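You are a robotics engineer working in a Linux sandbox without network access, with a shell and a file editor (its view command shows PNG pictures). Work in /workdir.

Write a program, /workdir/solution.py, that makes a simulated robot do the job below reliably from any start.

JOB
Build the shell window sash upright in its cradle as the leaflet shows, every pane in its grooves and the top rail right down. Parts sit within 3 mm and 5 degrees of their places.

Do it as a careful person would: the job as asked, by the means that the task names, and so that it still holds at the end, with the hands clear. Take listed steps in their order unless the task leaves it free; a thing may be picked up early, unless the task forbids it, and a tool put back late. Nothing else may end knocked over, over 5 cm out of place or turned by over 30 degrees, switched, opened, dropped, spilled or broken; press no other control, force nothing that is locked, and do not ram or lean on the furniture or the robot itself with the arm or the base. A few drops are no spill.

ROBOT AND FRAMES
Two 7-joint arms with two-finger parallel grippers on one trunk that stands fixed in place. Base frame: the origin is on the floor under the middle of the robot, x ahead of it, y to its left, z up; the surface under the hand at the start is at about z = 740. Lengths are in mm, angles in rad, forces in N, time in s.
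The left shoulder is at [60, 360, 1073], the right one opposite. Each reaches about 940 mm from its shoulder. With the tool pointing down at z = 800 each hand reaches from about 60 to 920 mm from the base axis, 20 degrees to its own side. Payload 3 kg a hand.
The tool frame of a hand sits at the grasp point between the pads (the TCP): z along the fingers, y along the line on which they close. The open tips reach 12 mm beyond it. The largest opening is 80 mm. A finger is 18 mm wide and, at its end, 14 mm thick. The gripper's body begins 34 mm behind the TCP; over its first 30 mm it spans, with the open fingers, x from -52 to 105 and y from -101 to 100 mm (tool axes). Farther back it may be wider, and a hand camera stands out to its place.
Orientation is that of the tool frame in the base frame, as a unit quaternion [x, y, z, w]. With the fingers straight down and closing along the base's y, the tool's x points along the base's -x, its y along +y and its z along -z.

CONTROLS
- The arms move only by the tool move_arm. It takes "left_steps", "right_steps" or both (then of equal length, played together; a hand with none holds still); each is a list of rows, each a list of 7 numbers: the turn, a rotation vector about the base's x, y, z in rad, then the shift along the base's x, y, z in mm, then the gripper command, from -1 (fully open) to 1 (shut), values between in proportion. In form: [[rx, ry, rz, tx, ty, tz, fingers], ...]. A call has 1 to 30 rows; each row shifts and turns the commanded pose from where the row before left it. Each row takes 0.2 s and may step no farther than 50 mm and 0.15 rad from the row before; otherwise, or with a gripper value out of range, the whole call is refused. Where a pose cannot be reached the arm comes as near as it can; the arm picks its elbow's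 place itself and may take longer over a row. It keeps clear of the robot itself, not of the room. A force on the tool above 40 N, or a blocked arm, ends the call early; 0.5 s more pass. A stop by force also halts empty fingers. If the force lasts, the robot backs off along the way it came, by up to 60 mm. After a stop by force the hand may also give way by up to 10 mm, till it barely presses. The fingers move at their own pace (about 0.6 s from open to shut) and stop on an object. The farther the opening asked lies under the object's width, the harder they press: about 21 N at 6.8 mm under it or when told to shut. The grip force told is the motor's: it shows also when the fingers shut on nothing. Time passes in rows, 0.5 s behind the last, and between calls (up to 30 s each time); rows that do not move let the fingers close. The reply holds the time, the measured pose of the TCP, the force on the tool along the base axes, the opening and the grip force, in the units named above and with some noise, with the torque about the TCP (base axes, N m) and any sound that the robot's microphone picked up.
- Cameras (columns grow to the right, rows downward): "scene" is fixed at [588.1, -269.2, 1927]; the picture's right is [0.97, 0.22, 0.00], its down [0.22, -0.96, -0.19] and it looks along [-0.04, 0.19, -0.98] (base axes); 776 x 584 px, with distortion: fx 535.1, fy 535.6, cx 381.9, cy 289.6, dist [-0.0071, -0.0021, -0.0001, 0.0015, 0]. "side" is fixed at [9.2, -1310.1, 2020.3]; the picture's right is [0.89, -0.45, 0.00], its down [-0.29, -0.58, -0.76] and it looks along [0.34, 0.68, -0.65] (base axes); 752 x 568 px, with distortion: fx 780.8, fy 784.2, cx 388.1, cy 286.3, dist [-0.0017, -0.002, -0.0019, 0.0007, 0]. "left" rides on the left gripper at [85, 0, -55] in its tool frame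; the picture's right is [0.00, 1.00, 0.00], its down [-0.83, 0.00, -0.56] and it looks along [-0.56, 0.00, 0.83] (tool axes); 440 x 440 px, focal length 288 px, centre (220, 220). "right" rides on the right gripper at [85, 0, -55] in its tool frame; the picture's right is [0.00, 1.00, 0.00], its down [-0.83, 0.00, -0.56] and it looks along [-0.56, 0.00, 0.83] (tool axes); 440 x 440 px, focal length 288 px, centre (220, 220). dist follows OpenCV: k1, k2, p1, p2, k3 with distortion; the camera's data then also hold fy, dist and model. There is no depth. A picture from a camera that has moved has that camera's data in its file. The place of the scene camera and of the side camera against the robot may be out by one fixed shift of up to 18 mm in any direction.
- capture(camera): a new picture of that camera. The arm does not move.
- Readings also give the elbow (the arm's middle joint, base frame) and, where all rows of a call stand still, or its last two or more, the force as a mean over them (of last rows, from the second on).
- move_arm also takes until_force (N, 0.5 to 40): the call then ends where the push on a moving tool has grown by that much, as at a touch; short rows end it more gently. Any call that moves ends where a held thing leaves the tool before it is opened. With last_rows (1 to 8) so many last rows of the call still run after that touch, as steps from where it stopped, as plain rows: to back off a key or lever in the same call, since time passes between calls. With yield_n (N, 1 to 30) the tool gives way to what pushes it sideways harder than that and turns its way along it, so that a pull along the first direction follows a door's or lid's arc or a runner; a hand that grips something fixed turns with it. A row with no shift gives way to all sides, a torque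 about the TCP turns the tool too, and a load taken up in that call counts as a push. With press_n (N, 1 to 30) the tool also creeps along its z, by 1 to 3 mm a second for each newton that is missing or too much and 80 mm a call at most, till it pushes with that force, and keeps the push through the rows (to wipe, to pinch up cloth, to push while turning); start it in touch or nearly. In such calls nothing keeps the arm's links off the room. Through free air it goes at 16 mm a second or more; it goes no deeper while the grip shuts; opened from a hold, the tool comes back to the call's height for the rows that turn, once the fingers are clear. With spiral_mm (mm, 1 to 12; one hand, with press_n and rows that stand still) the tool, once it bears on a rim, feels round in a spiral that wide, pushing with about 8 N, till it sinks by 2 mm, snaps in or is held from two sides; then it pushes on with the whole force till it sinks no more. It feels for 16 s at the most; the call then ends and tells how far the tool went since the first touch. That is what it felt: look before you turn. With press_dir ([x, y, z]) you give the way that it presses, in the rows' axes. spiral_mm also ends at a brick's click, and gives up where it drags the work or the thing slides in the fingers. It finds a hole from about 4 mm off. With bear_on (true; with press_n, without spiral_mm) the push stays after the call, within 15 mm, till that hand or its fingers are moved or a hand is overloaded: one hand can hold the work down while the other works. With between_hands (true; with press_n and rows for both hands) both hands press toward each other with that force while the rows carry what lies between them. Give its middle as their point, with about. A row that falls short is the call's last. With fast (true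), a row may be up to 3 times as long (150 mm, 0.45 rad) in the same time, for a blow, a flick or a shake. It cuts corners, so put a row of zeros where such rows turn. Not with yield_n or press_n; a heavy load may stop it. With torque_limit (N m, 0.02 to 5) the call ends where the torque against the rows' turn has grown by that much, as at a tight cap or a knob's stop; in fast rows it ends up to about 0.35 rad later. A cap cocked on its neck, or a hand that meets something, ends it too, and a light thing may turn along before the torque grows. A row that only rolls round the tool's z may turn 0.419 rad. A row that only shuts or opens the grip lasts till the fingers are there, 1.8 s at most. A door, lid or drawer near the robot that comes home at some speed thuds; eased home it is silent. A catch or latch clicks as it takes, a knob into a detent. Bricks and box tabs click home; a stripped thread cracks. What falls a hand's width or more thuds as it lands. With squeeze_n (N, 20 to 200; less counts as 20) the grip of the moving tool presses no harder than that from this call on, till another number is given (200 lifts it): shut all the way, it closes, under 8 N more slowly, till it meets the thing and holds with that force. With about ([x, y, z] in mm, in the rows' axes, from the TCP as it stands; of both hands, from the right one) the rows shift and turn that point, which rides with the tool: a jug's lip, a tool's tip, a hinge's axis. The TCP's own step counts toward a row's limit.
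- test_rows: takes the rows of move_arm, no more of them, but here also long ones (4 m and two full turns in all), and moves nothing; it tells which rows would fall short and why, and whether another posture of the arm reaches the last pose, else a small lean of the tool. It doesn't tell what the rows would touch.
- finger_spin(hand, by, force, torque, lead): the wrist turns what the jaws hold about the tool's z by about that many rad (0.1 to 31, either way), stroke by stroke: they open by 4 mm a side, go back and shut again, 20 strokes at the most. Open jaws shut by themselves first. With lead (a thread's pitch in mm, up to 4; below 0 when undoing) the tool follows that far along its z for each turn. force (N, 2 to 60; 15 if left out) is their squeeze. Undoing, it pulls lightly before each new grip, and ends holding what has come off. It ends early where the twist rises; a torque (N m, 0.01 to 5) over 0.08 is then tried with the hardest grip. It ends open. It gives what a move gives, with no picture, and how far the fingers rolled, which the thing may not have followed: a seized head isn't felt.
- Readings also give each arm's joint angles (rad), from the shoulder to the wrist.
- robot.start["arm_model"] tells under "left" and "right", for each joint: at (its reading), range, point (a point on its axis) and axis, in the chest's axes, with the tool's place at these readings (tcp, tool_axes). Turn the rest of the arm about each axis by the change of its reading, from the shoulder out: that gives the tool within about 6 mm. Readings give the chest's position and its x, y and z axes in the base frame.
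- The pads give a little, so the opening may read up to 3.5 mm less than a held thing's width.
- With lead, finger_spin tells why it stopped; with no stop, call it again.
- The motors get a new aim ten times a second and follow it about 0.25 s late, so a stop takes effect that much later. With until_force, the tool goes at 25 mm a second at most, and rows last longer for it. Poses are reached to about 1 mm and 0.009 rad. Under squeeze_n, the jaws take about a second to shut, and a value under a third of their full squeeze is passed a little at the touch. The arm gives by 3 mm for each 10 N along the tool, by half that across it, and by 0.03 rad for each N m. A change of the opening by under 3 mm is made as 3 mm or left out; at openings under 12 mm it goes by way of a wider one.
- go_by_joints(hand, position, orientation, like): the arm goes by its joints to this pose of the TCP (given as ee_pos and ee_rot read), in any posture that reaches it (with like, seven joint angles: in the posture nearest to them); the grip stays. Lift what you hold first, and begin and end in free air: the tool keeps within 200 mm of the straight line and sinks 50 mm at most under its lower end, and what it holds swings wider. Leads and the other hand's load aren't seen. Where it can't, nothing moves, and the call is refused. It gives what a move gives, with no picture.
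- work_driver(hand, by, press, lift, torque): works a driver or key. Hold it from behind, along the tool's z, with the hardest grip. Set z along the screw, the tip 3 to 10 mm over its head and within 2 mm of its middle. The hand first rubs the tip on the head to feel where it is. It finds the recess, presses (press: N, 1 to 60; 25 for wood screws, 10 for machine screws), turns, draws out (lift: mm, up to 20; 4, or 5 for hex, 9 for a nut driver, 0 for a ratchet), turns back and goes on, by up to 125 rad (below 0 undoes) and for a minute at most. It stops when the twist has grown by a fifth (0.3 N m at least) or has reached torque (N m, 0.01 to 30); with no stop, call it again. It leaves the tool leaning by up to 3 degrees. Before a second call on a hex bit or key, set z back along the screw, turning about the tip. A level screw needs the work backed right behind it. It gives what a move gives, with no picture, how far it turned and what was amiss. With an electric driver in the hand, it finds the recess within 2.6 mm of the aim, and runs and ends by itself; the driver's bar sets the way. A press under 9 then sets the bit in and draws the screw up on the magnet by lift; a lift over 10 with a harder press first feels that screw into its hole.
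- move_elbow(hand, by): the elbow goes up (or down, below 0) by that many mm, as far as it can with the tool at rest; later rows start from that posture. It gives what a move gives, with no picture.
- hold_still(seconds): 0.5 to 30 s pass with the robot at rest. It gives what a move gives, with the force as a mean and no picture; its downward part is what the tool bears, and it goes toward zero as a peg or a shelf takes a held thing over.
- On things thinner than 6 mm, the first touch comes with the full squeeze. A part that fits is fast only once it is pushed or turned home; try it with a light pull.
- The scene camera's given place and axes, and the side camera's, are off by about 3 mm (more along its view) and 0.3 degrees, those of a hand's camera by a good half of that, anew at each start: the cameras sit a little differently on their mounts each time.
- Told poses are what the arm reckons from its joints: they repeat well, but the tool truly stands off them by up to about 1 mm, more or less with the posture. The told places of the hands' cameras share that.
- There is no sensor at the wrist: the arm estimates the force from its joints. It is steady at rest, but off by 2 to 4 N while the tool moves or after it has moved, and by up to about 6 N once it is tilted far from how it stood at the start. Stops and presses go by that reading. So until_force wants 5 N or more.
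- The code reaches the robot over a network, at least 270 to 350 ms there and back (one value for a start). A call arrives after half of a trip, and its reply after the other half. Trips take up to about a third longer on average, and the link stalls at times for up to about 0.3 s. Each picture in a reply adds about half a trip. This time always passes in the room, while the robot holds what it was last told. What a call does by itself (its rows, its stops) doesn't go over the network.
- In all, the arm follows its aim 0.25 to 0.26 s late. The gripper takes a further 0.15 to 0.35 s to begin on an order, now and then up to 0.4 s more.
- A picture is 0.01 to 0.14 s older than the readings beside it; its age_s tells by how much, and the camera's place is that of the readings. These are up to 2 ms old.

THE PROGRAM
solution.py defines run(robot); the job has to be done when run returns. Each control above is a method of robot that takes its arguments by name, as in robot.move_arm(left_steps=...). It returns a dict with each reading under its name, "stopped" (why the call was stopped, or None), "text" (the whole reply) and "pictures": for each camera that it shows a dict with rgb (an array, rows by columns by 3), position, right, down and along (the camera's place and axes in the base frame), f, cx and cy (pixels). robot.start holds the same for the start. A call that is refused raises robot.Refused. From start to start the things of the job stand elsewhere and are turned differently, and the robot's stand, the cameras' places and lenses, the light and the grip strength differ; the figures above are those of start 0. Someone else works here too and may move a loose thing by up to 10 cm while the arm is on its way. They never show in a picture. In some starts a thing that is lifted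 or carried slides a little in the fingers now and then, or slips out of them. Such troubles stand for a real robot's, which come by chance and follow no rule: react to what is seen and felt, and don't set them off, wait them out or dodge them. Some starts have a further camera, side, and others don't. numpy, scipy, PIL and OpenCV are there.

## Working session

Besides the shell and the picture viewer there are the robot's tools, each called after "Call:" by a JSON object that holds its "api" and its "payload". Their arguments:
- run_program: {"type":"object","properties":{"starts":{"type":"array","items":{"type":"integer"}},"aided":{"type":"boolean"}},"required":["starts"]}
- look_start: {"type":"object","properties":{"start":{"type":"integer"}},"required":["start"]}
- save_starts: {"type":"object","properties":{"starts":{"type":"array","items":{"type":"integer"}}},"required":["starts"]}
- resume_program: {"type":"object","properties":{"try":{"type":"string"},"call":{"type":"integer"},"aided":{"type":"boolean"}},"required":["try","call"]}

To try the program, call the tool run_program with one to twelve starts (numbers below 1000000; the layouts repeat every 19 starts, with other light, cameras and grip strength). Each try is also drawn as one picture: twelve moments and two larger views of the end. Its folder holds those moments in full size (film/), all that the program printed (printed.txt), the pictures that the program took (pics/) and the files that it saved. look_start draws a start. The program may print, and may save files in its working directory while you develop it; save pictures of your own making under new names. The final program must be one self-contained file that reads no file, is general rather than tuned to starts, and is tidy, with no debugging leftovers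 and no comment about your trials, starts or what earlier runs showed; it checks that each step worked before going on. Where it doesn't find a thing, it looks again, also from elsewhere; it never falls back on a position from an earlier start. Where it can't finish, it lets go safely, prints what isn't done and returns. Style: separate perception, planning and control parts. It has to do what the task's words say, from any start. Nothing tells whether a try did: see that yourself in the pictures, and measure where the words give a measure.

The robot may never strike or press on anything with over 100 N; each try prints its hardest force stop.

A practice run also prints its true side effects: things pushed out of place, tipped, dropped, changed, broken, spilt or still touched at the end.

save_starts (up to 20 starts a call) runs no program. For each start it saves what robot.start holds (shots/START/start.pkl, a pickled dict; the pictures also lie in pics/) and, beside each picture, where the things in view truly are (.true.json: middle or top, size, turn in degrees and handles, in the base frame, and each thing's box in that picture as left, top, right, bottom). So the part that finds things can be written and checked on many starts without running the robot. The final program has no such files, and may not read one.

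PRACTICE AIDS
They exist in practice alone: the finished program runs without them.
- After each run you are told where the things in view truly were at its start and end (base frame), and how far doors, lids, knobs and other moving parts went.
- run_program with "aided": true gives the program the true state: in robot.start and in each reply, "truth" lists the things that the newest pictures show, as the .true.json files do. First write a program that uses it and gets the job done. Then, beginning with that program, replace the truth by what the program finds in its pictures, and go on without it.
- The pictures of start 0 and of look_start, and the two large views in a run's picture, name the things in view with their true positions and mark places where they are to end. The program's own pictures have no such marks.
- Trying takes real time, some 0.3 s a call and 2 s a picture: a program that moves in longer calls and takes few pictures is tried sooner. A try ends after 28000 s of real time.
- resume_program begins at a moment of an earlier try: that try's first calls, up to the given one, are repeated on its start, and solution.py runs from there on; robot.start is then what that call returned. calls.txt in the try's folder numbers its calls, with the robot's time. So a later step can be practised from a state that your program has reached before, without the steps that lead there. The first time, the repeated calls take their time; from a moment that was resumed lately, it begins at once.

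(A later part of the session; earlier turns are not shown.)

Call:
{"api": "run_program", "payload": {"starts": [159,160,161,162,164,165,166,167,173,177], "aided": false}}

```text
start 159: the program ran to its end; ended at 1187 s after 402 calls; force stops 0; side effects: none; picture: runs/054_start159/film.png
truly, at the start (base frame, mm): sash rail middle [568.0, -96.0, 754.0], turned -87.0 degrees; sash rail middle [706.0, -90.0, 754.0], turned -87.0 degrees; sash stile middle [523.0, -434.0, 753.0], turned 103.0 degrees; sash mullion middle [709.0, -442.0, 748.0], turned -89.0 degrees; sash mullion middle [382.0, -314.0, 748.0], turned 90.0 degrees; sash mullion middle [818.0, -442.0, 748.0], turned -50.0 degrees; sash stile middle [607.0, -404.0, 753.0], turned 98.0 degrees; shell pane middle [558.0, 353.0, 779.0], turned -120.0 degrees; shell pane middle [515.0, 277.0, 779.0], turned -120.0 degrees; shell pane middle [607.0, 326.0, 779.0], turned -120.0 degrees; shell pane middle [563.0, 249.0, 779.0], turned -120.0 degrees; shell pane middle [655.0, 298.0, 779.0], turned -120.0 degrees; shell pane middle [612.0, 221.0, 779.0], turned -120.0 degrees; shell pane middle [704.0, 270.0, 779.0], turned -120.0 degrees; shell pane middle [660.0, 194.0, 779.0], turned -120.0 degrees; short bar middle [858.0, 157.0, 747.0], turned -78.0 degrees
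truly, at the end (base frame, mm): sash rail middle [633.0, -100.0, 769.0], turned -90.0 degrees; sash rail middle [633.0, -100.0, 930.0], turned -90.0 degrees; sash stile middle [633.0, 57.0, 849.0], turned -90.0 degrees; sash mullion middle [633.0, -24.0, 850.0], turned 95.0 degrees; sash mullion middle [633.0, -100.0, 849.0], turned 136.0 degrees; sash mullion middle [633.0, -176.0, 849.0], turned 2.0 degrees; sash stile middle [633.0, -257.0, 849.0], turned -103.0 degrees; shell pane middle [633.0, -62.0, 812.0], turned 90.0 degrees; shell pane middle [634.0, 14.0, 812.0], turned 90.0 degrees; shell pane middle [633.0, 13.0, 885.0], turned 90.0 degrees; shell pane middle [633.0, -138.0, 812.0], turned 90.0 degrees; shell pane middle [633.0, -63.0, 885.0], turned 90.0 degrees; shell pane middle [634.0, -215.0, 812.0], turned -90.0 degrees; shell pane middle [633.0, -215.0, 885.0], turned -90.0 degrees; shell pane middle [634.0, -139.0, 885.0], turned 90.0 degrees; short bar middle [633.0, -214.0, 849.0], turned -90.0 degrees
no clear route for the right hand
The sash is built.

start 160: the program ran to its end; ended at 1097 s after 392 calls; force stops 0; side effects: none; picture: runs/054_start160/film.png
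truly, at the start (base frame, mm): sash rail middle [494.0, -115.0, 754.0], turned -80.0 degrees; sash rail middle [669.0, -115.0, 754.0], turned -94.0 degrees; sash stile middle [337.0, -356.0, 753.0], turned -80.0 degrees; sash mullion middle [584.0, -466.0, 748.0], turned -61.0 degrees; sash mullion middle [681.0, -466.0, 748.0], turned -90.0 degrees; sash mullion middle [865.0, -395.0, 748.0], turned -34.0 degrees; sash stile middle [437.0, -536.0, 753.0], turned 111.0 degrees; shell pane middle [393.0, 311.0, 779.0], turned -101.0 degrees; shell pane middle [376.0, 225.0, 779.0], turned -101.0 degrees; shell pane middle [448.0, 300.0, 779.0], turned -101.0 degrees; shell pane middle [431.0, 214.0, 779.0], turned -101.0 degrees; shell pane middle [503.0, 289.0, 779.0], turned -101.0 degrees; shell pane middle [486.0, 203.0, 779.0], turned -101.0 degrees; shell pane middle [558.0, 278.0, 779.0], turned -101.0 degrees; shell pane middle [541.0, 191.0, 779.0], turned -101.0 degrees; short bar middle [800.0, 332.0, 747.0], turned 5.0 degrees
truly, at the end (base frame, mm): sash rail middle [582.0, -100.0, 930.0], turned -90.0 degrees; sash rail middle [583.0, -101.0, 769.0], turned -90.0 degrees; sash stile middle [583.0, -258.0, 849.0], turned 167.0 degrees; sash mullion middle [583.0, -177.0, 850.0], turned -171.0 degrees; sash mullion middle [583.0, -100.0, 849.0], turned 179.0 degrees; sash mullion middle [583.0, -24.0, 850.0], turned 163.0 degrees; sash stile middle [583.0, 57.0, 849.0], turned 15.0 degrees; shell pane middle [582.0, -62.0, 812.0], turned -90.0 degrees; shell pane middle [583.0, 14.0, 812.0], turned -90.0 degrees; shell pane middle [582.0, -215.0, 812.0], turned -90.0 degrees; shell pane middle [583.0, -138.0, 812.0], turned -90.0 degrees; shell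 pane middle [584.0, -62.0, 885.0], turned -90.0 degrees; shell pane middle [582.0, 14.0, 885.0], turned -90.0 degrees; shell pane middle [583.0, -214.0, 885.0], turned -90.0 degrees; shell pane middle [583.0, -138.0, 885.0], turned -90.0 degrees; short bar middle [582.0, -215.0, 849.0], turned -90.0 degrees
The sash is built.

start 161: the program ran to its end; ended at 1053 s after 375 calls; force stops 0; side effects: none; picture: runs/054_start161/film.png
truly, at the start (base frame, mm): sash rail middle [424.0, 19.0, 754.0], turned -101.0 degrees; sash rail middle [701.0, 26.0, 754.0], turned -94.0 degrees; sash stile middle [423.0, -298.0, 753.0], turned 125.0 degrees; sash mullion middle [677.0, -262.0, 748.0], turned -95.0 degrees; sash mullion middle [733.0, -277.0, 748.0], turned 87.0 degrees; sash mullion middle [826.0, -280.0, 748.0], turned 61.0 degrees; sash stile middle [601.0, -331.0, 753.0], turned -92.0 degrees; shell pane middle [489.0, 477.0, 779.0], turned -101.0 degrees; shell pane middle [473.0, 390.0, 779.0], turned -101.0 degrees; shell pane middle [544.0, 467.0, 779.0], turned -101.0 degrees; shell pane middle [528.0, 380.0, 779.0], turned -101.0 degrees; shell pane middle [599.0, 456.0, 779.0], turned -101.0 degrees; shell pane middle [583.0, 370.0, 779.0], turned -101.0 degrees; shell pane middle [654.0, 446.0, 779.0], turned -101.0 degrees; shell pane middle [638.0, 359.0, 779.0], turned -101.0 degrees; short bar middle [824.0, 150.0, 747.0], turned -168.0 degrees
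truly, at the end (base frame, mm): sash rail middle [633.0, 50.0, 769.0], turned -90.0 degrees; sash rail middle [633.0, 50.0, 930.0], turned -90.0 degrees; sash stile middle [633.0, -107.0, 850.0], turned 90.0 degrees; sash mullion middle [633.0, -26.0, 849.0], turned 82.0 degrees; sash mullion middle [633.0, 126.0, 850.0], turned -92.0 degrees; sash mullion middle [633.0, 50.0, 850.0], turned -94.0 degrees; sash stile middle [633.0, 207.0, 850.0], turned 90.0 degrees; shell pane middle [633.0, 88.0, 812.0], turned 90.0 degrees; shell pane middle [633.0, 164.0, 812.0], turned -90.0 degrees; shell pane middle [633.0, -64.0, 812.0], turned 90.0 degrees; shell pane middle [633.0, 12.0, 812.0], turned 90.0 degrees; shell pane middle [634.0, 88.0, 885.0], turned 90.0 degrees; shell pane middle [633.0, 164.0, 885.0], turned 90.0 degrees; shell pane middle [634.0, -64.0, 885.0], turned 90.0 degrees; shell pane middle [634.0, 12.0, 885.0], turned 90.0 degrees; short bar middle [633.0, 164.0, 849.0], turned 90.0 degrees
the fingers closed amiss at a bar
The sash is built.

start 162: the program ran to its end; ended at 1004 s after 372 calls; force stops 0; side effects: none; picture: runs/054_start162/film.png
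truly, at the start (base frame, mm): sash rail middle [522.0, -65.0, 754.0], turned -77.0 degrees; sash rail middle [740.0, -56.0, 754.0], turned -84.0 degrees; sash stile middle [415.0, -345.0, 753.0], turned -81.0 degrees; sash mullion middle [685.0, -411.0, 748.0], turned -88.0 degrees; sash mullion middle [744.0, -415.0, 748.0], turned -92.0 degrees; sash mullion middle [899.0, -355.0, 748.0], turned -5.0 degrees; sash stile middle [559.0, -412.0, 753.0], turned -105.0 degrees; shell pane middle [659.0, 310.0, 779.0], turned -90.0 degrees; shell pane middle [659.0, 222.0, 779.0], turned -90.0 degrees; shell pane middle [715.0, 310.0, 779.0], turned -90.0 degrees; shell pane middle [715.0, 222.0, 779.0], turned -90.0 degrees; shell pane middle [771.0, 310.0, 779.0], turned -90.0 degrees; shell pane middle [771.0, 222.0, 779.0], turned -90.0 degrees; shell pane middle [827.0, 311.0, 779.0], turned -90.0 degrees; shell pane middle [827.0, 223.0, 779.0], turned -90.0 degrees; short bar middle [745.0, -261.0, 747.0], turned -175.0 degrees
truly, at the end (base frame, mm): sash rail middle [634.0, -100.0, 930.0], turned -90.0 degrees; sash rail middle [633.0, -101.0, 769.0], turned -90.0 degrees; sash stile middle [633.0, -258.0, 849.0], turned -23.0 degrees; sash mullion middle [633.0, -100.0, 849.0], turned -2.0 degrees; sash mullion middle [633.0, -24.0, 849.0], turned -168.0 degrees; sash mullion middle [633.0, -177.0, 849.0], turned -27.0 degrees; sash stile middle [633.0, 56.0, 849.0], turned 33.0 degrees; shell pane middle [634.0, 14.0, 812.0], turned -90.0 degrees; shell pane middle [634.0, -62.0, 812.0], turned -90.0 degrees; shell pane middle [634.0, -138.0, 812.0], turned -90.0 degrees; shell pane middle [633.0, -215.0, 812.0], turned -90.0 degrees; shell pane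 middle [633.0, 13.0, 885.0], turned -90.0 degrees; shell pane middle [633.0, -63.0, 885.0], turned -90.0 degrees; shell pane middle [633.0, -139.0, 885.0], turned -90.0 degrees; shell pane middle [633.0, -215.0, 885.0], turned -90.0 degrees; short bar middle [633.0, -139.0, 849.0], turned -90.0 degrees
the fingers closed amiss at a bar
The sash is built.

start 164: the program ran to its end; ended at 1025 s after 367 calls; force stops 0; side effects: none; picture: runs/054_start164/film.png
truly, at the start (base frame, mm): sash rail middle [509.0, 93.0, 754.0], turned -90.0 degrees; sash rail middle [710.0, 62.0, 754.0], turned -84.0 degrees; sash stile middle [488.0, -324.0, 753.0], turned -106.0 degrees; sash mullion middle [667.0, -305.0, 748.0], turned -93.0 degrees; sash mullion middle [725.0, -364.0, 748.0], turned 84.0 degrees; sash mullion middle [783.0, -290.0, 748.0], turned -90.0 degrees; sash stile middle [589.0, -334.0, 753.0], turned -88.0 degrees; shell pane middle [644.0, 413.0, 779.0], turned -63.0 degrees; shell pane middle [684.0, 334.0, 779.0], turned -63.0 degrees; shell pane middle [693.0, 438.0, 779.0], turned -63.0 degrees; shell pane middle [734.0, 360.0, 779.0], turned -63.0 degrees; shell pane middle [743.0, 464.0, 779.0], turned -63.0 degrees; shell pane middle [784.0, 386.0, 779.0], turned -63.0 degrees; shell pane middle [793.0, 490.0, 779.0], turned -63.0 degrees; shell pane middle [833.0, 412.0, 779.0], turned -63.0 degrees; short bar middle [822.0, 182.0, 747.0], turned -59.0 degrees
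truly, at the end (base frame, mm): sash rail middle [633.0, 50.0, 769.0], turned -90.0 degrees; sash rail middle [633.0, 50.0, 930.0], turned -90.0 degrees; sash stile middle [633.0, 207.0, 849.0], turned 117.0 degrees; sash mullion middle [633.0, 50.0, 849.0], turned -19.0 degrees; sash mullion middle [633.0, 126.0, 849.0], turned 48.0 degrees; sash mullion middle [633.0, -26.0, 849.0], turned -127.0 degrees; sash stile middle [633.0, -108.0, 849.0], turned 82.0 degrees; shell pane middle [633.0, 164.0, 812.0], turned -90.0 degrees; shell pane middle [633.0, 88.0, 812.0], turned -90.0 degrees; shell pane middle [633.0, 12.0, 812.0], turned -90.0 degrees; shell pane middle [633.0, -65.0, 812.0], turned -90.0 degrees; shell pane middle [632.0, 164.0, 885.0], turned -90.0 degrees; shell pane middle [632.0, 87.0, 885.0], turned -90.0 degrees; shell pane middle [633.0, 11.0, 885.0], turned -90.0 degrees; shell pane middle [632.0, -65.0, 885.0], turned -90.0 degrees; short bar middle [633.0, 88.0, 849.0], turned -90.0 degrees
The sash is built.

start 165: the program ran to its end; ended at 934 s after 343 calls; force stops 0; side effects: none; picture: runs/054_start165/film.png
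truly, at the start (base frame, mm): sash rail middle [516.0, 67.0, 754.0], turned -92.0 degrees; sash rail middle [678.0, 66.0, 754.0], turned -95.0 degrees; sash stile middle [553.0, -345.0, 753.0], turned 117.0 degrees; sash mullion middle [358.0, -340.0, 748.0], turned 51.0 degrees; sash mullion middle [658.0, -296.0, 748.0], turned -79.0 degrees; sash mullion middle [734.0, -239.0, 748.0], turned -83.0 degrees; sash stile middle [852.0, -297.0, 753.0], turned -47.0 degrees; shell pane middle [476.0, 435.0, 779.0], turned -66.0 degrees; shell pane middle [511.0, 355.0, 779.0], turned -66.0 degrees; shell pane middle [527.0, 458.0, 779.0], turned -66.0 degrees; shell pane middle [563.0, 378.0, 779.0], turned -66.0 degrees; shell pane middle [578.0, 481.0, 779.0], turned -66.0 degrees; shell pane middle [614.0, 400.0, 779.0], turned -66.0 degrees; shell pane middle [629.0, 503.0, 779.0], turned -66.0 degrees; shell pane middle [665.0, 423.0, 779.0], turned -66.0 degrees; short bar middle [759.0, 294.0, 747.0], turned -69.0 degrees
truly, at the end (base frame, mm): sash rail middle [583.0, 51.0, 930.0], turned -90.0 degrees; sash rail middle [583.0, 50.0, 769.0], turned -90.0 degrees; sash stile middle [583.0, 207.0, 850.0], turned -91.0 degrees; sash mullion middle [583.0, 127.0, 849.0], turned -130.0 degrees; sash mullion middle [583.0, 50.0, 849.0], turned -178.0 degrees; sash mullion middle [583.0, -26.0, 850.0], turned 100.0 degrees; sash stile middle [583.0, -107.0, 850.0], turned -90.0 degrees; shell pane middle [583.0, 165.0, 812.0], turned -90.0 degrees; shell pane middle [583.0, 89.0, 812.0], turned -90.0 degrees; shell pane middle [583.0, 12.0, 812.0], turned -90.0 degrees; shell pane middle [583.0, -64.0, 812.0], turned -90.0 degrees; shell pane middle [582.0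, 165.0, 885.0], turned -90.0 degrees; shell pane middle [582.0, 88.0, 885.0], turned -90.0 degrees; shell pane middle [582.0, 12.0, 885.0], turned -90.0 degrees; shell pane middle [582.0, -64.0, 885.0], turned -90.0 degrees; short bar middle [583.0, 13.0, 849.0], turned -90.0 degrees
The sash is built.

start 166: the program ran to its end; ended at 1041 s after 384 calls; force stops 0; side effects: none; picture: runs/054_start166/film.png
truly, at the start (base frame, mm): sash rail middle [557.0, -63.0, 754.0], turned -95.0 degrees; sash rail middle [738.0, -83.0, 754.0], turned -91.0 degrees; sash stile middle [725.0, -436.0, 753.0], turned 87.0 degrees; sash mullion middle [867.0, -369.0, 748.0], turned 80.0 degrees; sash mullion middle [360.0, -237.0, 748.0], turned -90.0 degrees; sash mullion middle [800.0, -343.0, 748.0], turned -85.0 degrees; sash stile middle [534.0, -499.0, 753.0], turned 119.0 degrees; shell pane middle [556.0, 395.0, 779.0], turned -116.0 degrees; shell pane middle [517.0, 316.0, 779.0], turned -116.0 degrees; shell pane middle [607.0, 370.0, 779.0], turned -116.0 degrees; shell pane middle [567.0, 291.0, 779.0], turned -116.0 degrees; shell pane middle [657.0, 345.0, 779.0], turned -116.0 degrees; shell pane middle [618.0, 266.0, 779.0], turned -116.0 degrees; shell pane middle [707.0, 320.0, 779.0], turned -116.0 degrees; shell pane middle [668.0, 242.0, 779.0], turned -116.0 degrees; short bar middle [866.0, 264.0, 747.0], turned -140.0 degrees
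truly, at the end (base frame, mm): sash rail middle [633.0, -50.0, 930.0], turned -90.0 degrees; sash rail middle [633.0, -50.0, 769.0], turned -90.0 degrees; sash stile middle [633.0, -208.0, 849.0], turned -68.0 degrees; sash mullion middle [633.0, -50.0, 850.0], turned 172.0 degrees; sash mullion middle [633.0, 26.0, 850.0], turned 108.0 degrees; sash mullion middle [633.0, -127.0, 849.0], turned -147.0 degrees; sash stile middle [633.0, 107.0, 849.0], turned 90.0 degrees; shell pane middle [633.0, -12.0, 812.0], turned 90.0 degrees; shell pane middle [633.0, 64.0, 812.0], turned 90.0 degrees; shell pane middle [633.0, -165.0, 812.0], turned -90.0 degrees; shell pane middle [632.0, -88.0, 812.0], turned 90.0 degrees; shell pane middle [634.0, -12.0, 885.0], turned 90.0 degrees; shell pane middle [633.0, 64.0, 885.0], turned 90.0 degrees; shell pane middle [633.0, -164.0, 885.0], turned -90.0 degrees; shell pane middle [633.0, -89.0, 885.0], turned 90.0 degrees; short bar middle [633.0, -165.0, 849.0], turned -90.0 degrees
The sash is built.

start 167: the program ran to its end; ended at 1031 s after 373 calls; force stops 0; side effects: none; picture: runs/054_start167/film.png
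truly, at the start (base frame, mm): sash rail middle [490.0, 89.0, 754.0], turned 110.0 degrees; sash rail middle [724.0, 41.0, 754.0], turned -89.0 degrees; sash stile middle [578.0, -394.0, 753.0], turned 71.0 degrees; sash mullion middle [394.0, -258.0, 748.0], turned 104.0 degrees; sash mullion middle [689.0, -429.0, 748.0], turned -105.0 degrees; sash mullion middle [910.0, -358.0, 748.0], turned -36.0 degrees; sash stile middle [643.0, -245.0, 753.0], turned 170.0 degrees; shell pane middle [508.0, 433.0, 779.0], turned -94.0 degrees; shell pane middle [501.0, 345.0, 779.0], turned -94.0 degrees; shell pane middle [564.0, 429.0, 779.0], turned -94.0 degrees; shell pane middle [557.0, 341.0, 779.0], turned -94.0 degrees; shell pane middle [619.0, 425.0, 779.0], turned -94.0 degrees; shell pane middle [613.0, 337.0, 779.0], turned -94.0 degrees; shell pane middle [675.0, 421.0, 779.0], turned -94.0 degrees; shell pane middle [669.0, 333.0, 779.0], turned -94.0 degrees; short bar middle [826.0, 227.0, 747.0], turned -37.0 degrees
truly, at the end (base frame, mm): sash rail middle [633.0, 0.0, 930.0], turned 90.0 degrees; sash rail middle [633.0, 0.0, 769.0], turned -90.0 degrees; sash stile middle [633.0, 157.0, 850.0], turned 90.0 degrees; sash mullion middle [633.0, 76.0, 849.0], turned 1.0 degrees; sash mullion middle [633.0, 0.0, 849.0], turned 3.0 degrees; sash mullion middle [633.0, -76.0, 849.0], turned -50.0 degrees; sash stile middle [633.0, -157.0, 850.0], turned 90.0 degrees; shell pane middle [633.0, 38.0, 812.0], turned -90.0 degrees; shell pane middle [633.0, 114.0, 812.0], turned -90.0 degrees; shell pane middle [633.0, -114.0, 812.0], turned -90.0 degrees; shell pane middle [633.0, -38.0, 812.0], turned -89.0 degrees; shell pane middle [633.0, 38.0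, 885.0], turned -90.0 degrees; shell pane middle [634.0, 114.0, 885.0], turned -90.0 degrees; shell pane middle [634.0, -114.0, 885.0], turned -90.0 degrees; shell pane middle [634.0, -38.0, 885.0], turned -90.0 degrees; short bar middle [633.0, -38.0, 849.0], turned -90.0 degrees
the fingers closed amiss at a bar
The sash is built.

start 173: the program ran to its end; ended at 1013 s after 365 calls; force stops 0; side effects: none; picture: runs/054_start173/film.png
truly, at the start (base frame, mm): sash rail middle [489.0, 33.0, 754.0], turned -102.0 degrees; sash rail middle [657.0, -97.0, 754.0], turned -91.0 degrees; sash stile middle [826.0, -423.0, 753.0], turned 80.0 degrees; sash mullion middle [526.0, -318.0, 748.0], turned -20.0 degrees; sash mullion middle [583.0, -447.0, 748.0], turned -139.0 degrees; sash mullion middle [749.0, -194.0, 748.0], turned -63.0 degrees; sash stile middle [495.0, -216.0, 753.0], turned 176.0 degrees; shell pane middle [574.0, 356.0, 779.0], turned -69.0 degrees; shell pane middle [606.0, 274.0, 779.0], turned -69.0 degrees; shell pane middle [626.0, 376.0, 779.0], turned -69.0 degrees; shell pane middle [658.0, 294.0, 779.0], turned -69.0 degrees; shell pane middle [678.0, 397.0, 779.0], turned -69.0 degrees; shell pane middle [710.0, 314.0, 779.0], turned -69.0 degrees; shell pane middle [731.0, 417.0, 779.0], turned -69.0 degrees; shell pane middle [762.0, 335.0, 779.0], turned -69.0 degrees; short bar middle [376.0, 239.0, 747.0], turned 170.0 degrees
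truly, at the end (base frame, mm): sash rail middle [583.0, 0.0, 769.0], turned -90.0 degrees; sash rail middle [583.0, 0.0, 930.0], turned -90.0 degrees; sash stile middle [583.0, 157.0, 849.0], turned -25.0 degrees; sash mullion middle [583.0, 0.0, 849.0], turned -74.0 degrees; sash mullion middle [583.0, 76.0, 849.0], turned 92.0 degrees; sash mullion middle [583.0, -76.0, 849.0], turned 104.0 degrees; sash stile middle [583.0, -157.0, 849.0], turned -48.0 degrees; shell pane middle [583.0, 114.0, 812.0], turned -90.0 degrees; shell pane middle [583.0, 38.0, 812.0], turned -90.0 degrees; shell pane middle [583.0, -38.0, 812.0], turned -90.0 degrees; shell pane middle [582.0, -114.0, 812.0], turned -90.0 degrees; shell pane middle [583.0, 114.0, 885.0], turned -90.0 degrees; shell pane middle [582.0, 38.0, 885.0], turned -90.0 degrees; shell pane middle [582.0, -38.0, 885.0], turned -90.0 degrees; shell pane middle [583.0, -114.0, 885.0], turned -90.0 degrees; short bar middle [583.0, 114.0, 849.0], turned 90.0 degrees
The sash is built.

start 177: the program ran to its end; ended at 1082 s after 392 calls; force stops 0; side effects: none; picture: runs/054_start177/film.png
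truly, at the start (base frame, mm): sash rail middle [441.0, -88.0, 754.0], turned -87.0 degrees; sash rail middle [683.0, -153.0, 754.0], turned -87.0 degrees; sash stile middle [401.0, -393.0, 753.0], turned -111.0 degrees; sash mullion middle [778.0, -366.0, 748.0], turned -82.0 degrees; sash mullion middle [679.0, -448.0, 748.0], turned -98.0 degrees; sash mullion middle [733.0, -440.0, 748.0], turned -90.0 degrees; sash stile middle [534.0, -477.0, 753.0], turned -58.0 degrees; shell pane middle [458.0, 340.0, 779.0], turned -112.0 degrees; shell pane middle [425.0, 259.0, 779.0], turned -112.0 degrees; shell pane middle [510.0, 319.0, 779.0], turned -112.0 degrees; shell pane middle [477.0, 238.0, 779.0], turned -112.0 degrees; shell pane middle [562.0, 298.0, 779.0], turned -112.0 degrees; shell pane middle [528.0, 216.0, 779.0], turned -112.0 degrees; shell pane middle [614.0, 276.0, 779.0], turned -112.0 degrees; shell pane middle [580.0, 195.0, 779.0], turned -112.0 degrees; short bar middle [790.0, 31.0, 747.0], turned 89.0 degrees
truly, at the end (base frame, mm): sash rail middle [583.0, -100.0, 769.0], turned -90.0 degrees; sash rail middle [583.0, -100.0, 930.0], turned -90.0 degrees; sash stile middle [583.0, -257.0, 849.0], turned 150.0 degrees; sash mullion middle [583.0, -176.0, 849.0], turned 145.0 degrees; sash mullion middle [583.0, -24.0, 849.0], turned 142.0 degrees; sash mullion middle [583.0, -100.0, 849.0], turned 140.0 degrees; sash stile middle [583.0, 57.0, 849.0], turned -21.0 degrees; shell pane middle [582.0, -62.0, 812.0], turned -90.0 degrees; shell pane middle [583.0, 14.0, 812.0], turned -90.0 degrees; shell pane middle [583.0, -214.0, 812.0], turned -90.0 degrees; shell pane middle [582.0, -138.0, 812.0], turned -90.0 degrees; shell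 pane middle [583.0, -61.0, 885.0], turned 90.0 degrees; shell pane middle [582.0, 14.0, 885.0], turned -90.0 degrees; shell pane middle [582.0, -214.0, 885.0], turned -90.0 degrees; shell pane middle [583.0, -138.0, 885.0], turned 90.0 degrees; short bar middle [583.0, 14.0, 849.0], turned 90.0 degrees
the fingers closed amiss at a stile
the stile slipped out of the left hand
The sash is built.
```

```bash
cd /workdir; cmp solution.py solution_final2.py && echo same; ls runs/054_start159/film runs/054_start159/pics | head -30; for r in runs/054_*; do echo "== $r: $(cat $r/printed.txt | tr '\n' '|')"; done; head -5 runs/054_start177/calls.txt | cut -c1-250; for r in runs/054_*; do echo "$r thud:$(grep -ci thud $r/calls.txt) stops:$(grep -ci 'stop' $r/calls.txt) $(ls $r/pics | tail -2 | tr '\n' ' ')"; done
```

```text
same
runs/054_start159/film:
00_0s.png
01_69s.png
02_100s.png
03_156s.png
04_199s.png
05_278s.png
06_355s.png
07_492s.png
08_613s.png
09_879s.png
10_1028s.png
11_1187s.png

runs/054_start159/pics:
000_left.json
000_left.png
000_right.json
000_right.png
000_scene.json
000_scene.png
000_side.json
000_side.png
005_right.json
005_right.png
008_right.json
008_right.png
010_right.json
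010_right.png
013_right.json
== runs/054_start159: no clear route for the right hand|The sash is built.|
== runs/054_start160: The sash is built.|
== runs/054_start161: the fingers closed amiss at a bar|The sash is built.|
== runs/054_start162: the fingers closed amiss at a bar|The sash is built.|
== runs/054_start164: The sash is built.|
== runs/054_start165: The sash is built.|
== runs/054_start166: The sash is built.|
== runs/054_start167: the fingers closed amiss at a bar|The sash is built.|
== runs/054_start173: The sash is built.|
== runs/054_start177: the fingers closed amiss at a stile|the stile slipped out of the left hand|The sash is built.|
1 4.0 s move_arm
2 5.9 s go_by_joints
3 8.2 s move_arm
4 8.6 s capture
5 11.2 s move_arm
runs/054_start159 thud:0 stops:0 451_left.json 451_left.png 
runs/054_start160 thud:0 stops:0 436_right.json 436_right.png 
runs/054_start161 thud:0 stops:0 423_left.json 423_left.png 
runs/054_start162 thud:0 stops:0 419_left.json 419_left.png 
runs/054_start164 thud:0 stops:0 413_left.json 413_left.png 
runs/054_start165 thud:0 stops:0 387_left.json 387_left.png 
runs/054_start166 thud:0 stops:0 430_left.json 430_left.png 
runs/054_start167 thud:0 stops:0 419_left.json 419_left.png 
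runs/054_start173 thud:0 stops:0 412_right.json 412_right.png 
runs/054_start177 thud:0 stops:0 440_right.json 440_right.png 
```

View /workdir/runs/054_start177/film.png

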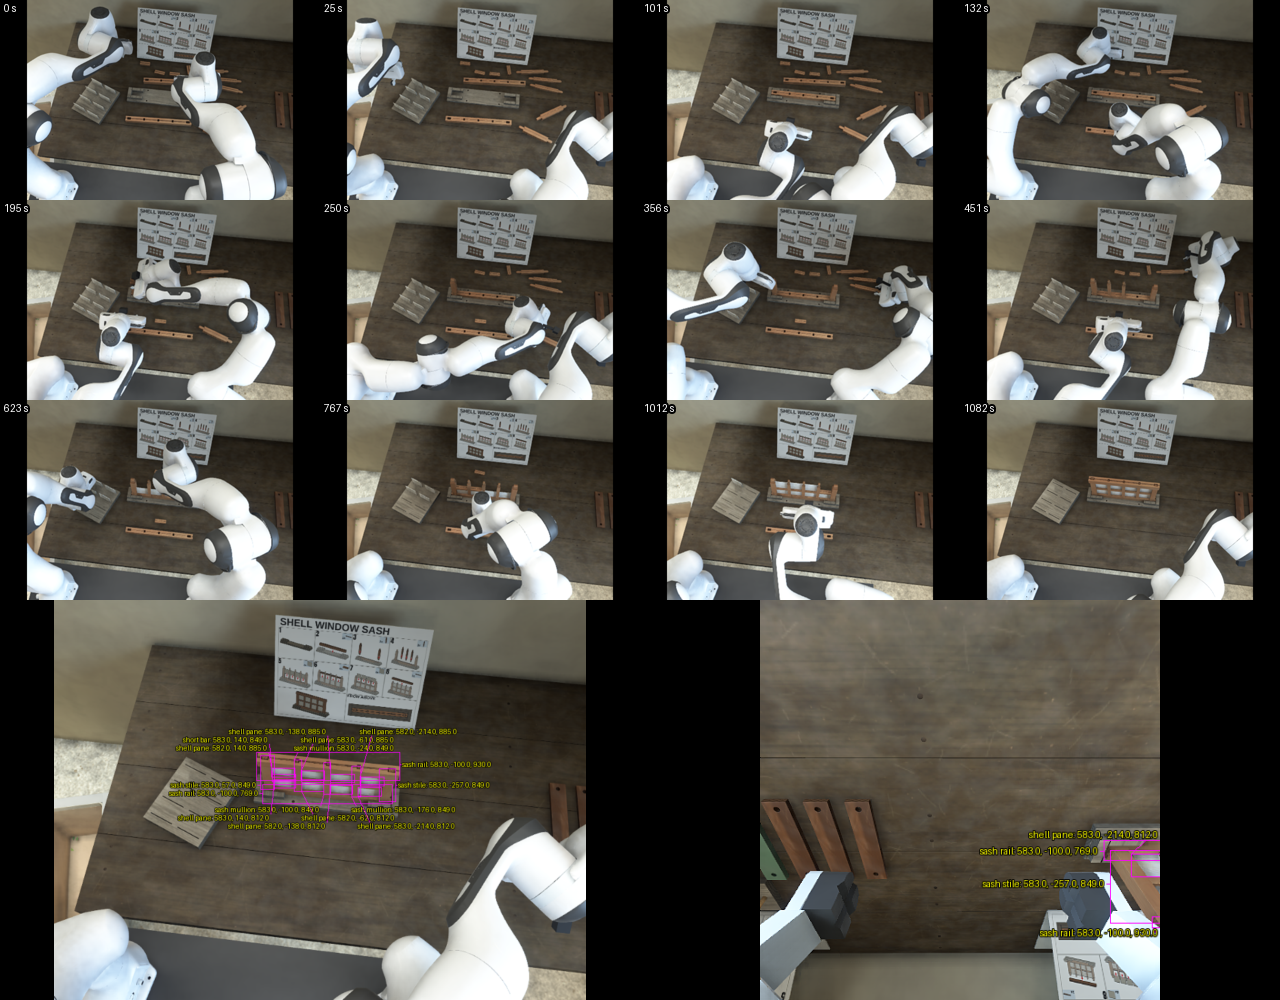

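```bash
cd /workdir; python - <<'EOF'
import glob,cv2,numpy as np
ims=[]
for r in sorted(glob.glob('runs/054_*')):
    f=sorted(glob.glob(r+'/pics/*.png'))[-1]
    im=cv2.imread(f); im=cv2.resize(im,(440,440))
    cv2.putText(im,r[-3:],(8,24),0,0.8,(0,255,255),2); ims.append(im)
cv2.imwrite('v/last054.png',np.vstack([np.hstack(ims[:5]),np.hstack(ims[5:])]))
EOF
for r in runs/054_*; do echo $r $(cut -d' ' -f5- $r/calls.txt | grep -v '^$' | sort | uniq -c | head -5); done; head -30 solution.py
```

```text
runs/054_start159
runs/054_start160
runs/054_start161
runs/054_start162
runs/054_start164
runs/054_start165
runs/054_start166
runs/054_start167
runs/054_start173
runs/054_start177
"""Builds the shell window sash in its cradle.

The order is the leaflet's: bottom rail, stiles, mullions, lower panes, short
bars, upper panes, top rail.  Lengths are in mm, angles in rad, and a pose is
a 4 x 4 matrix.  The parts of the file:

  geometry    poses, and the shapes of the parts and of the hand
  perception  finds things in pictures and fits their shapes to edges
  planning    arm kinematics, clearance, grips and paths
  control     moves the arms and works through the job, checking each step
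"""
import collections
import functools
import itertools

import cv2
import numpy as np
from scipy.spatial import ConvexHull, cKDTree
from scipy.spatial.transform import Rotation


# =============================================================================
# Geometry
# =============================================================================

TABLE = 740.0
SIGNS = (-1, 1)
deg = np.radians
norm = np.linalg.norm
```

View /workdir/v/last054.png

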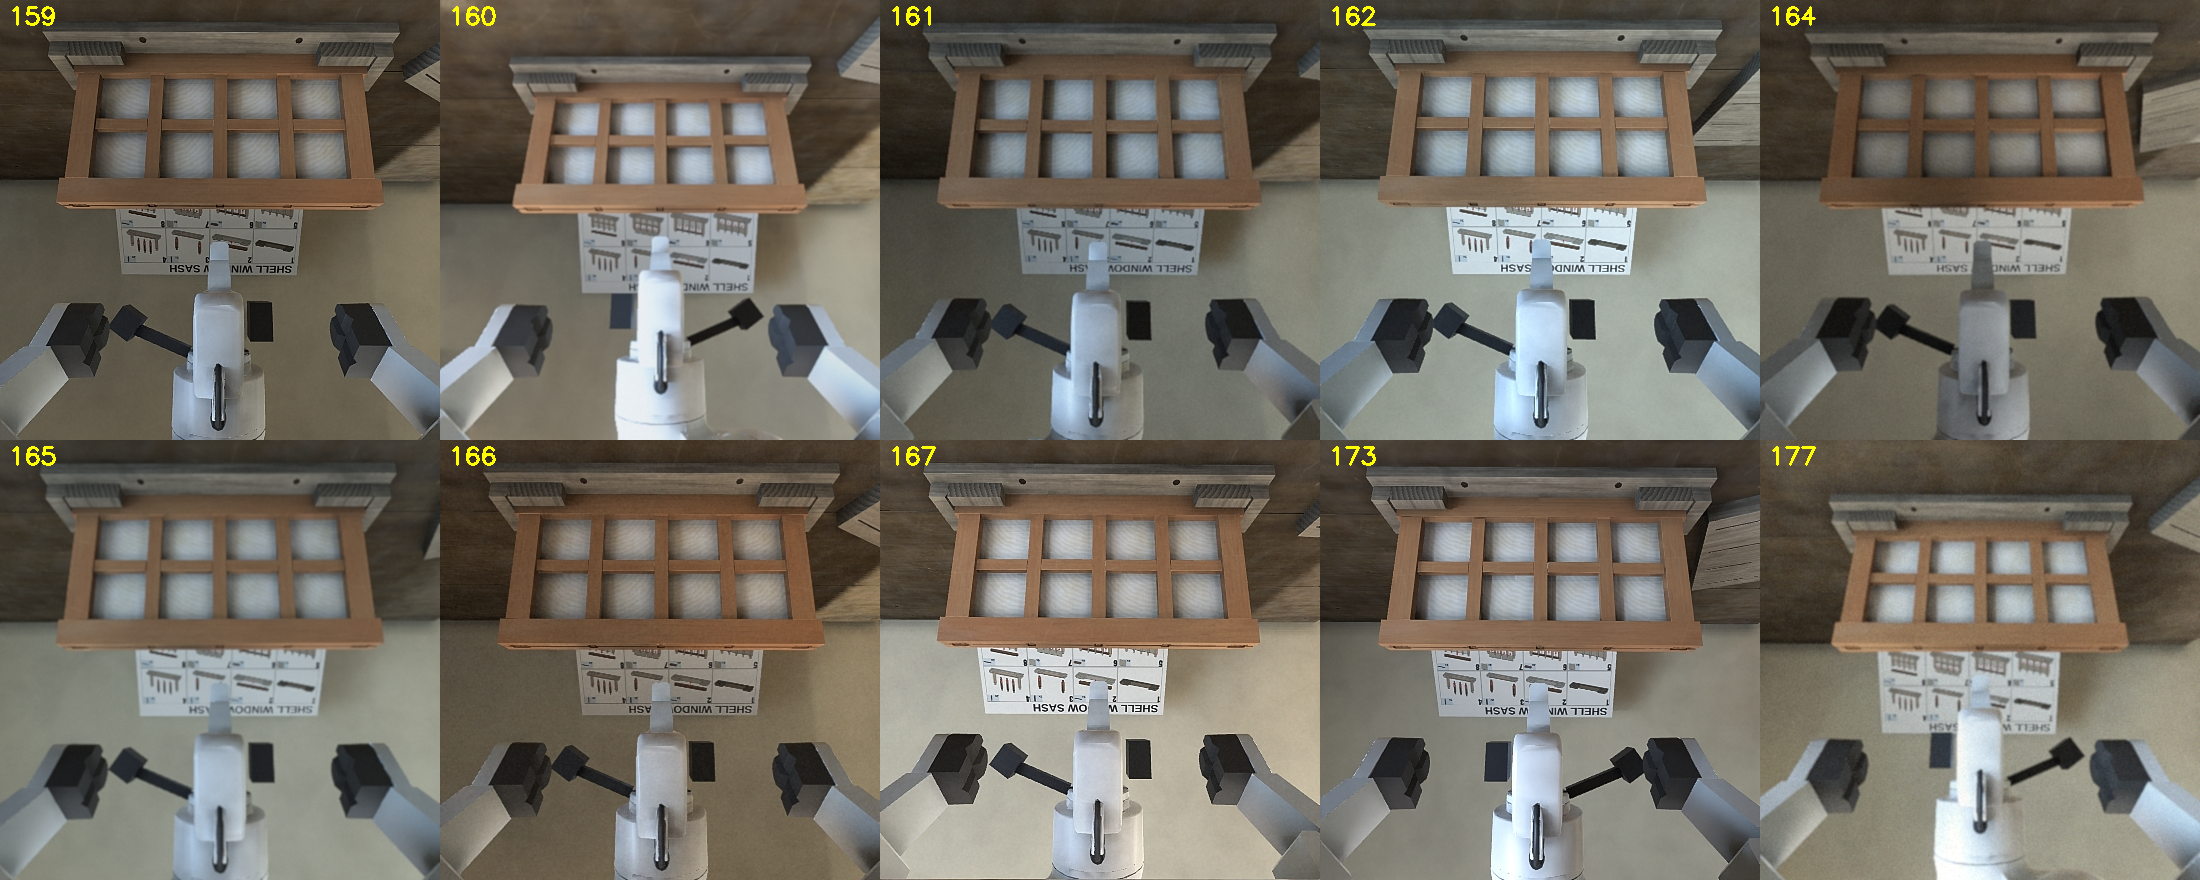

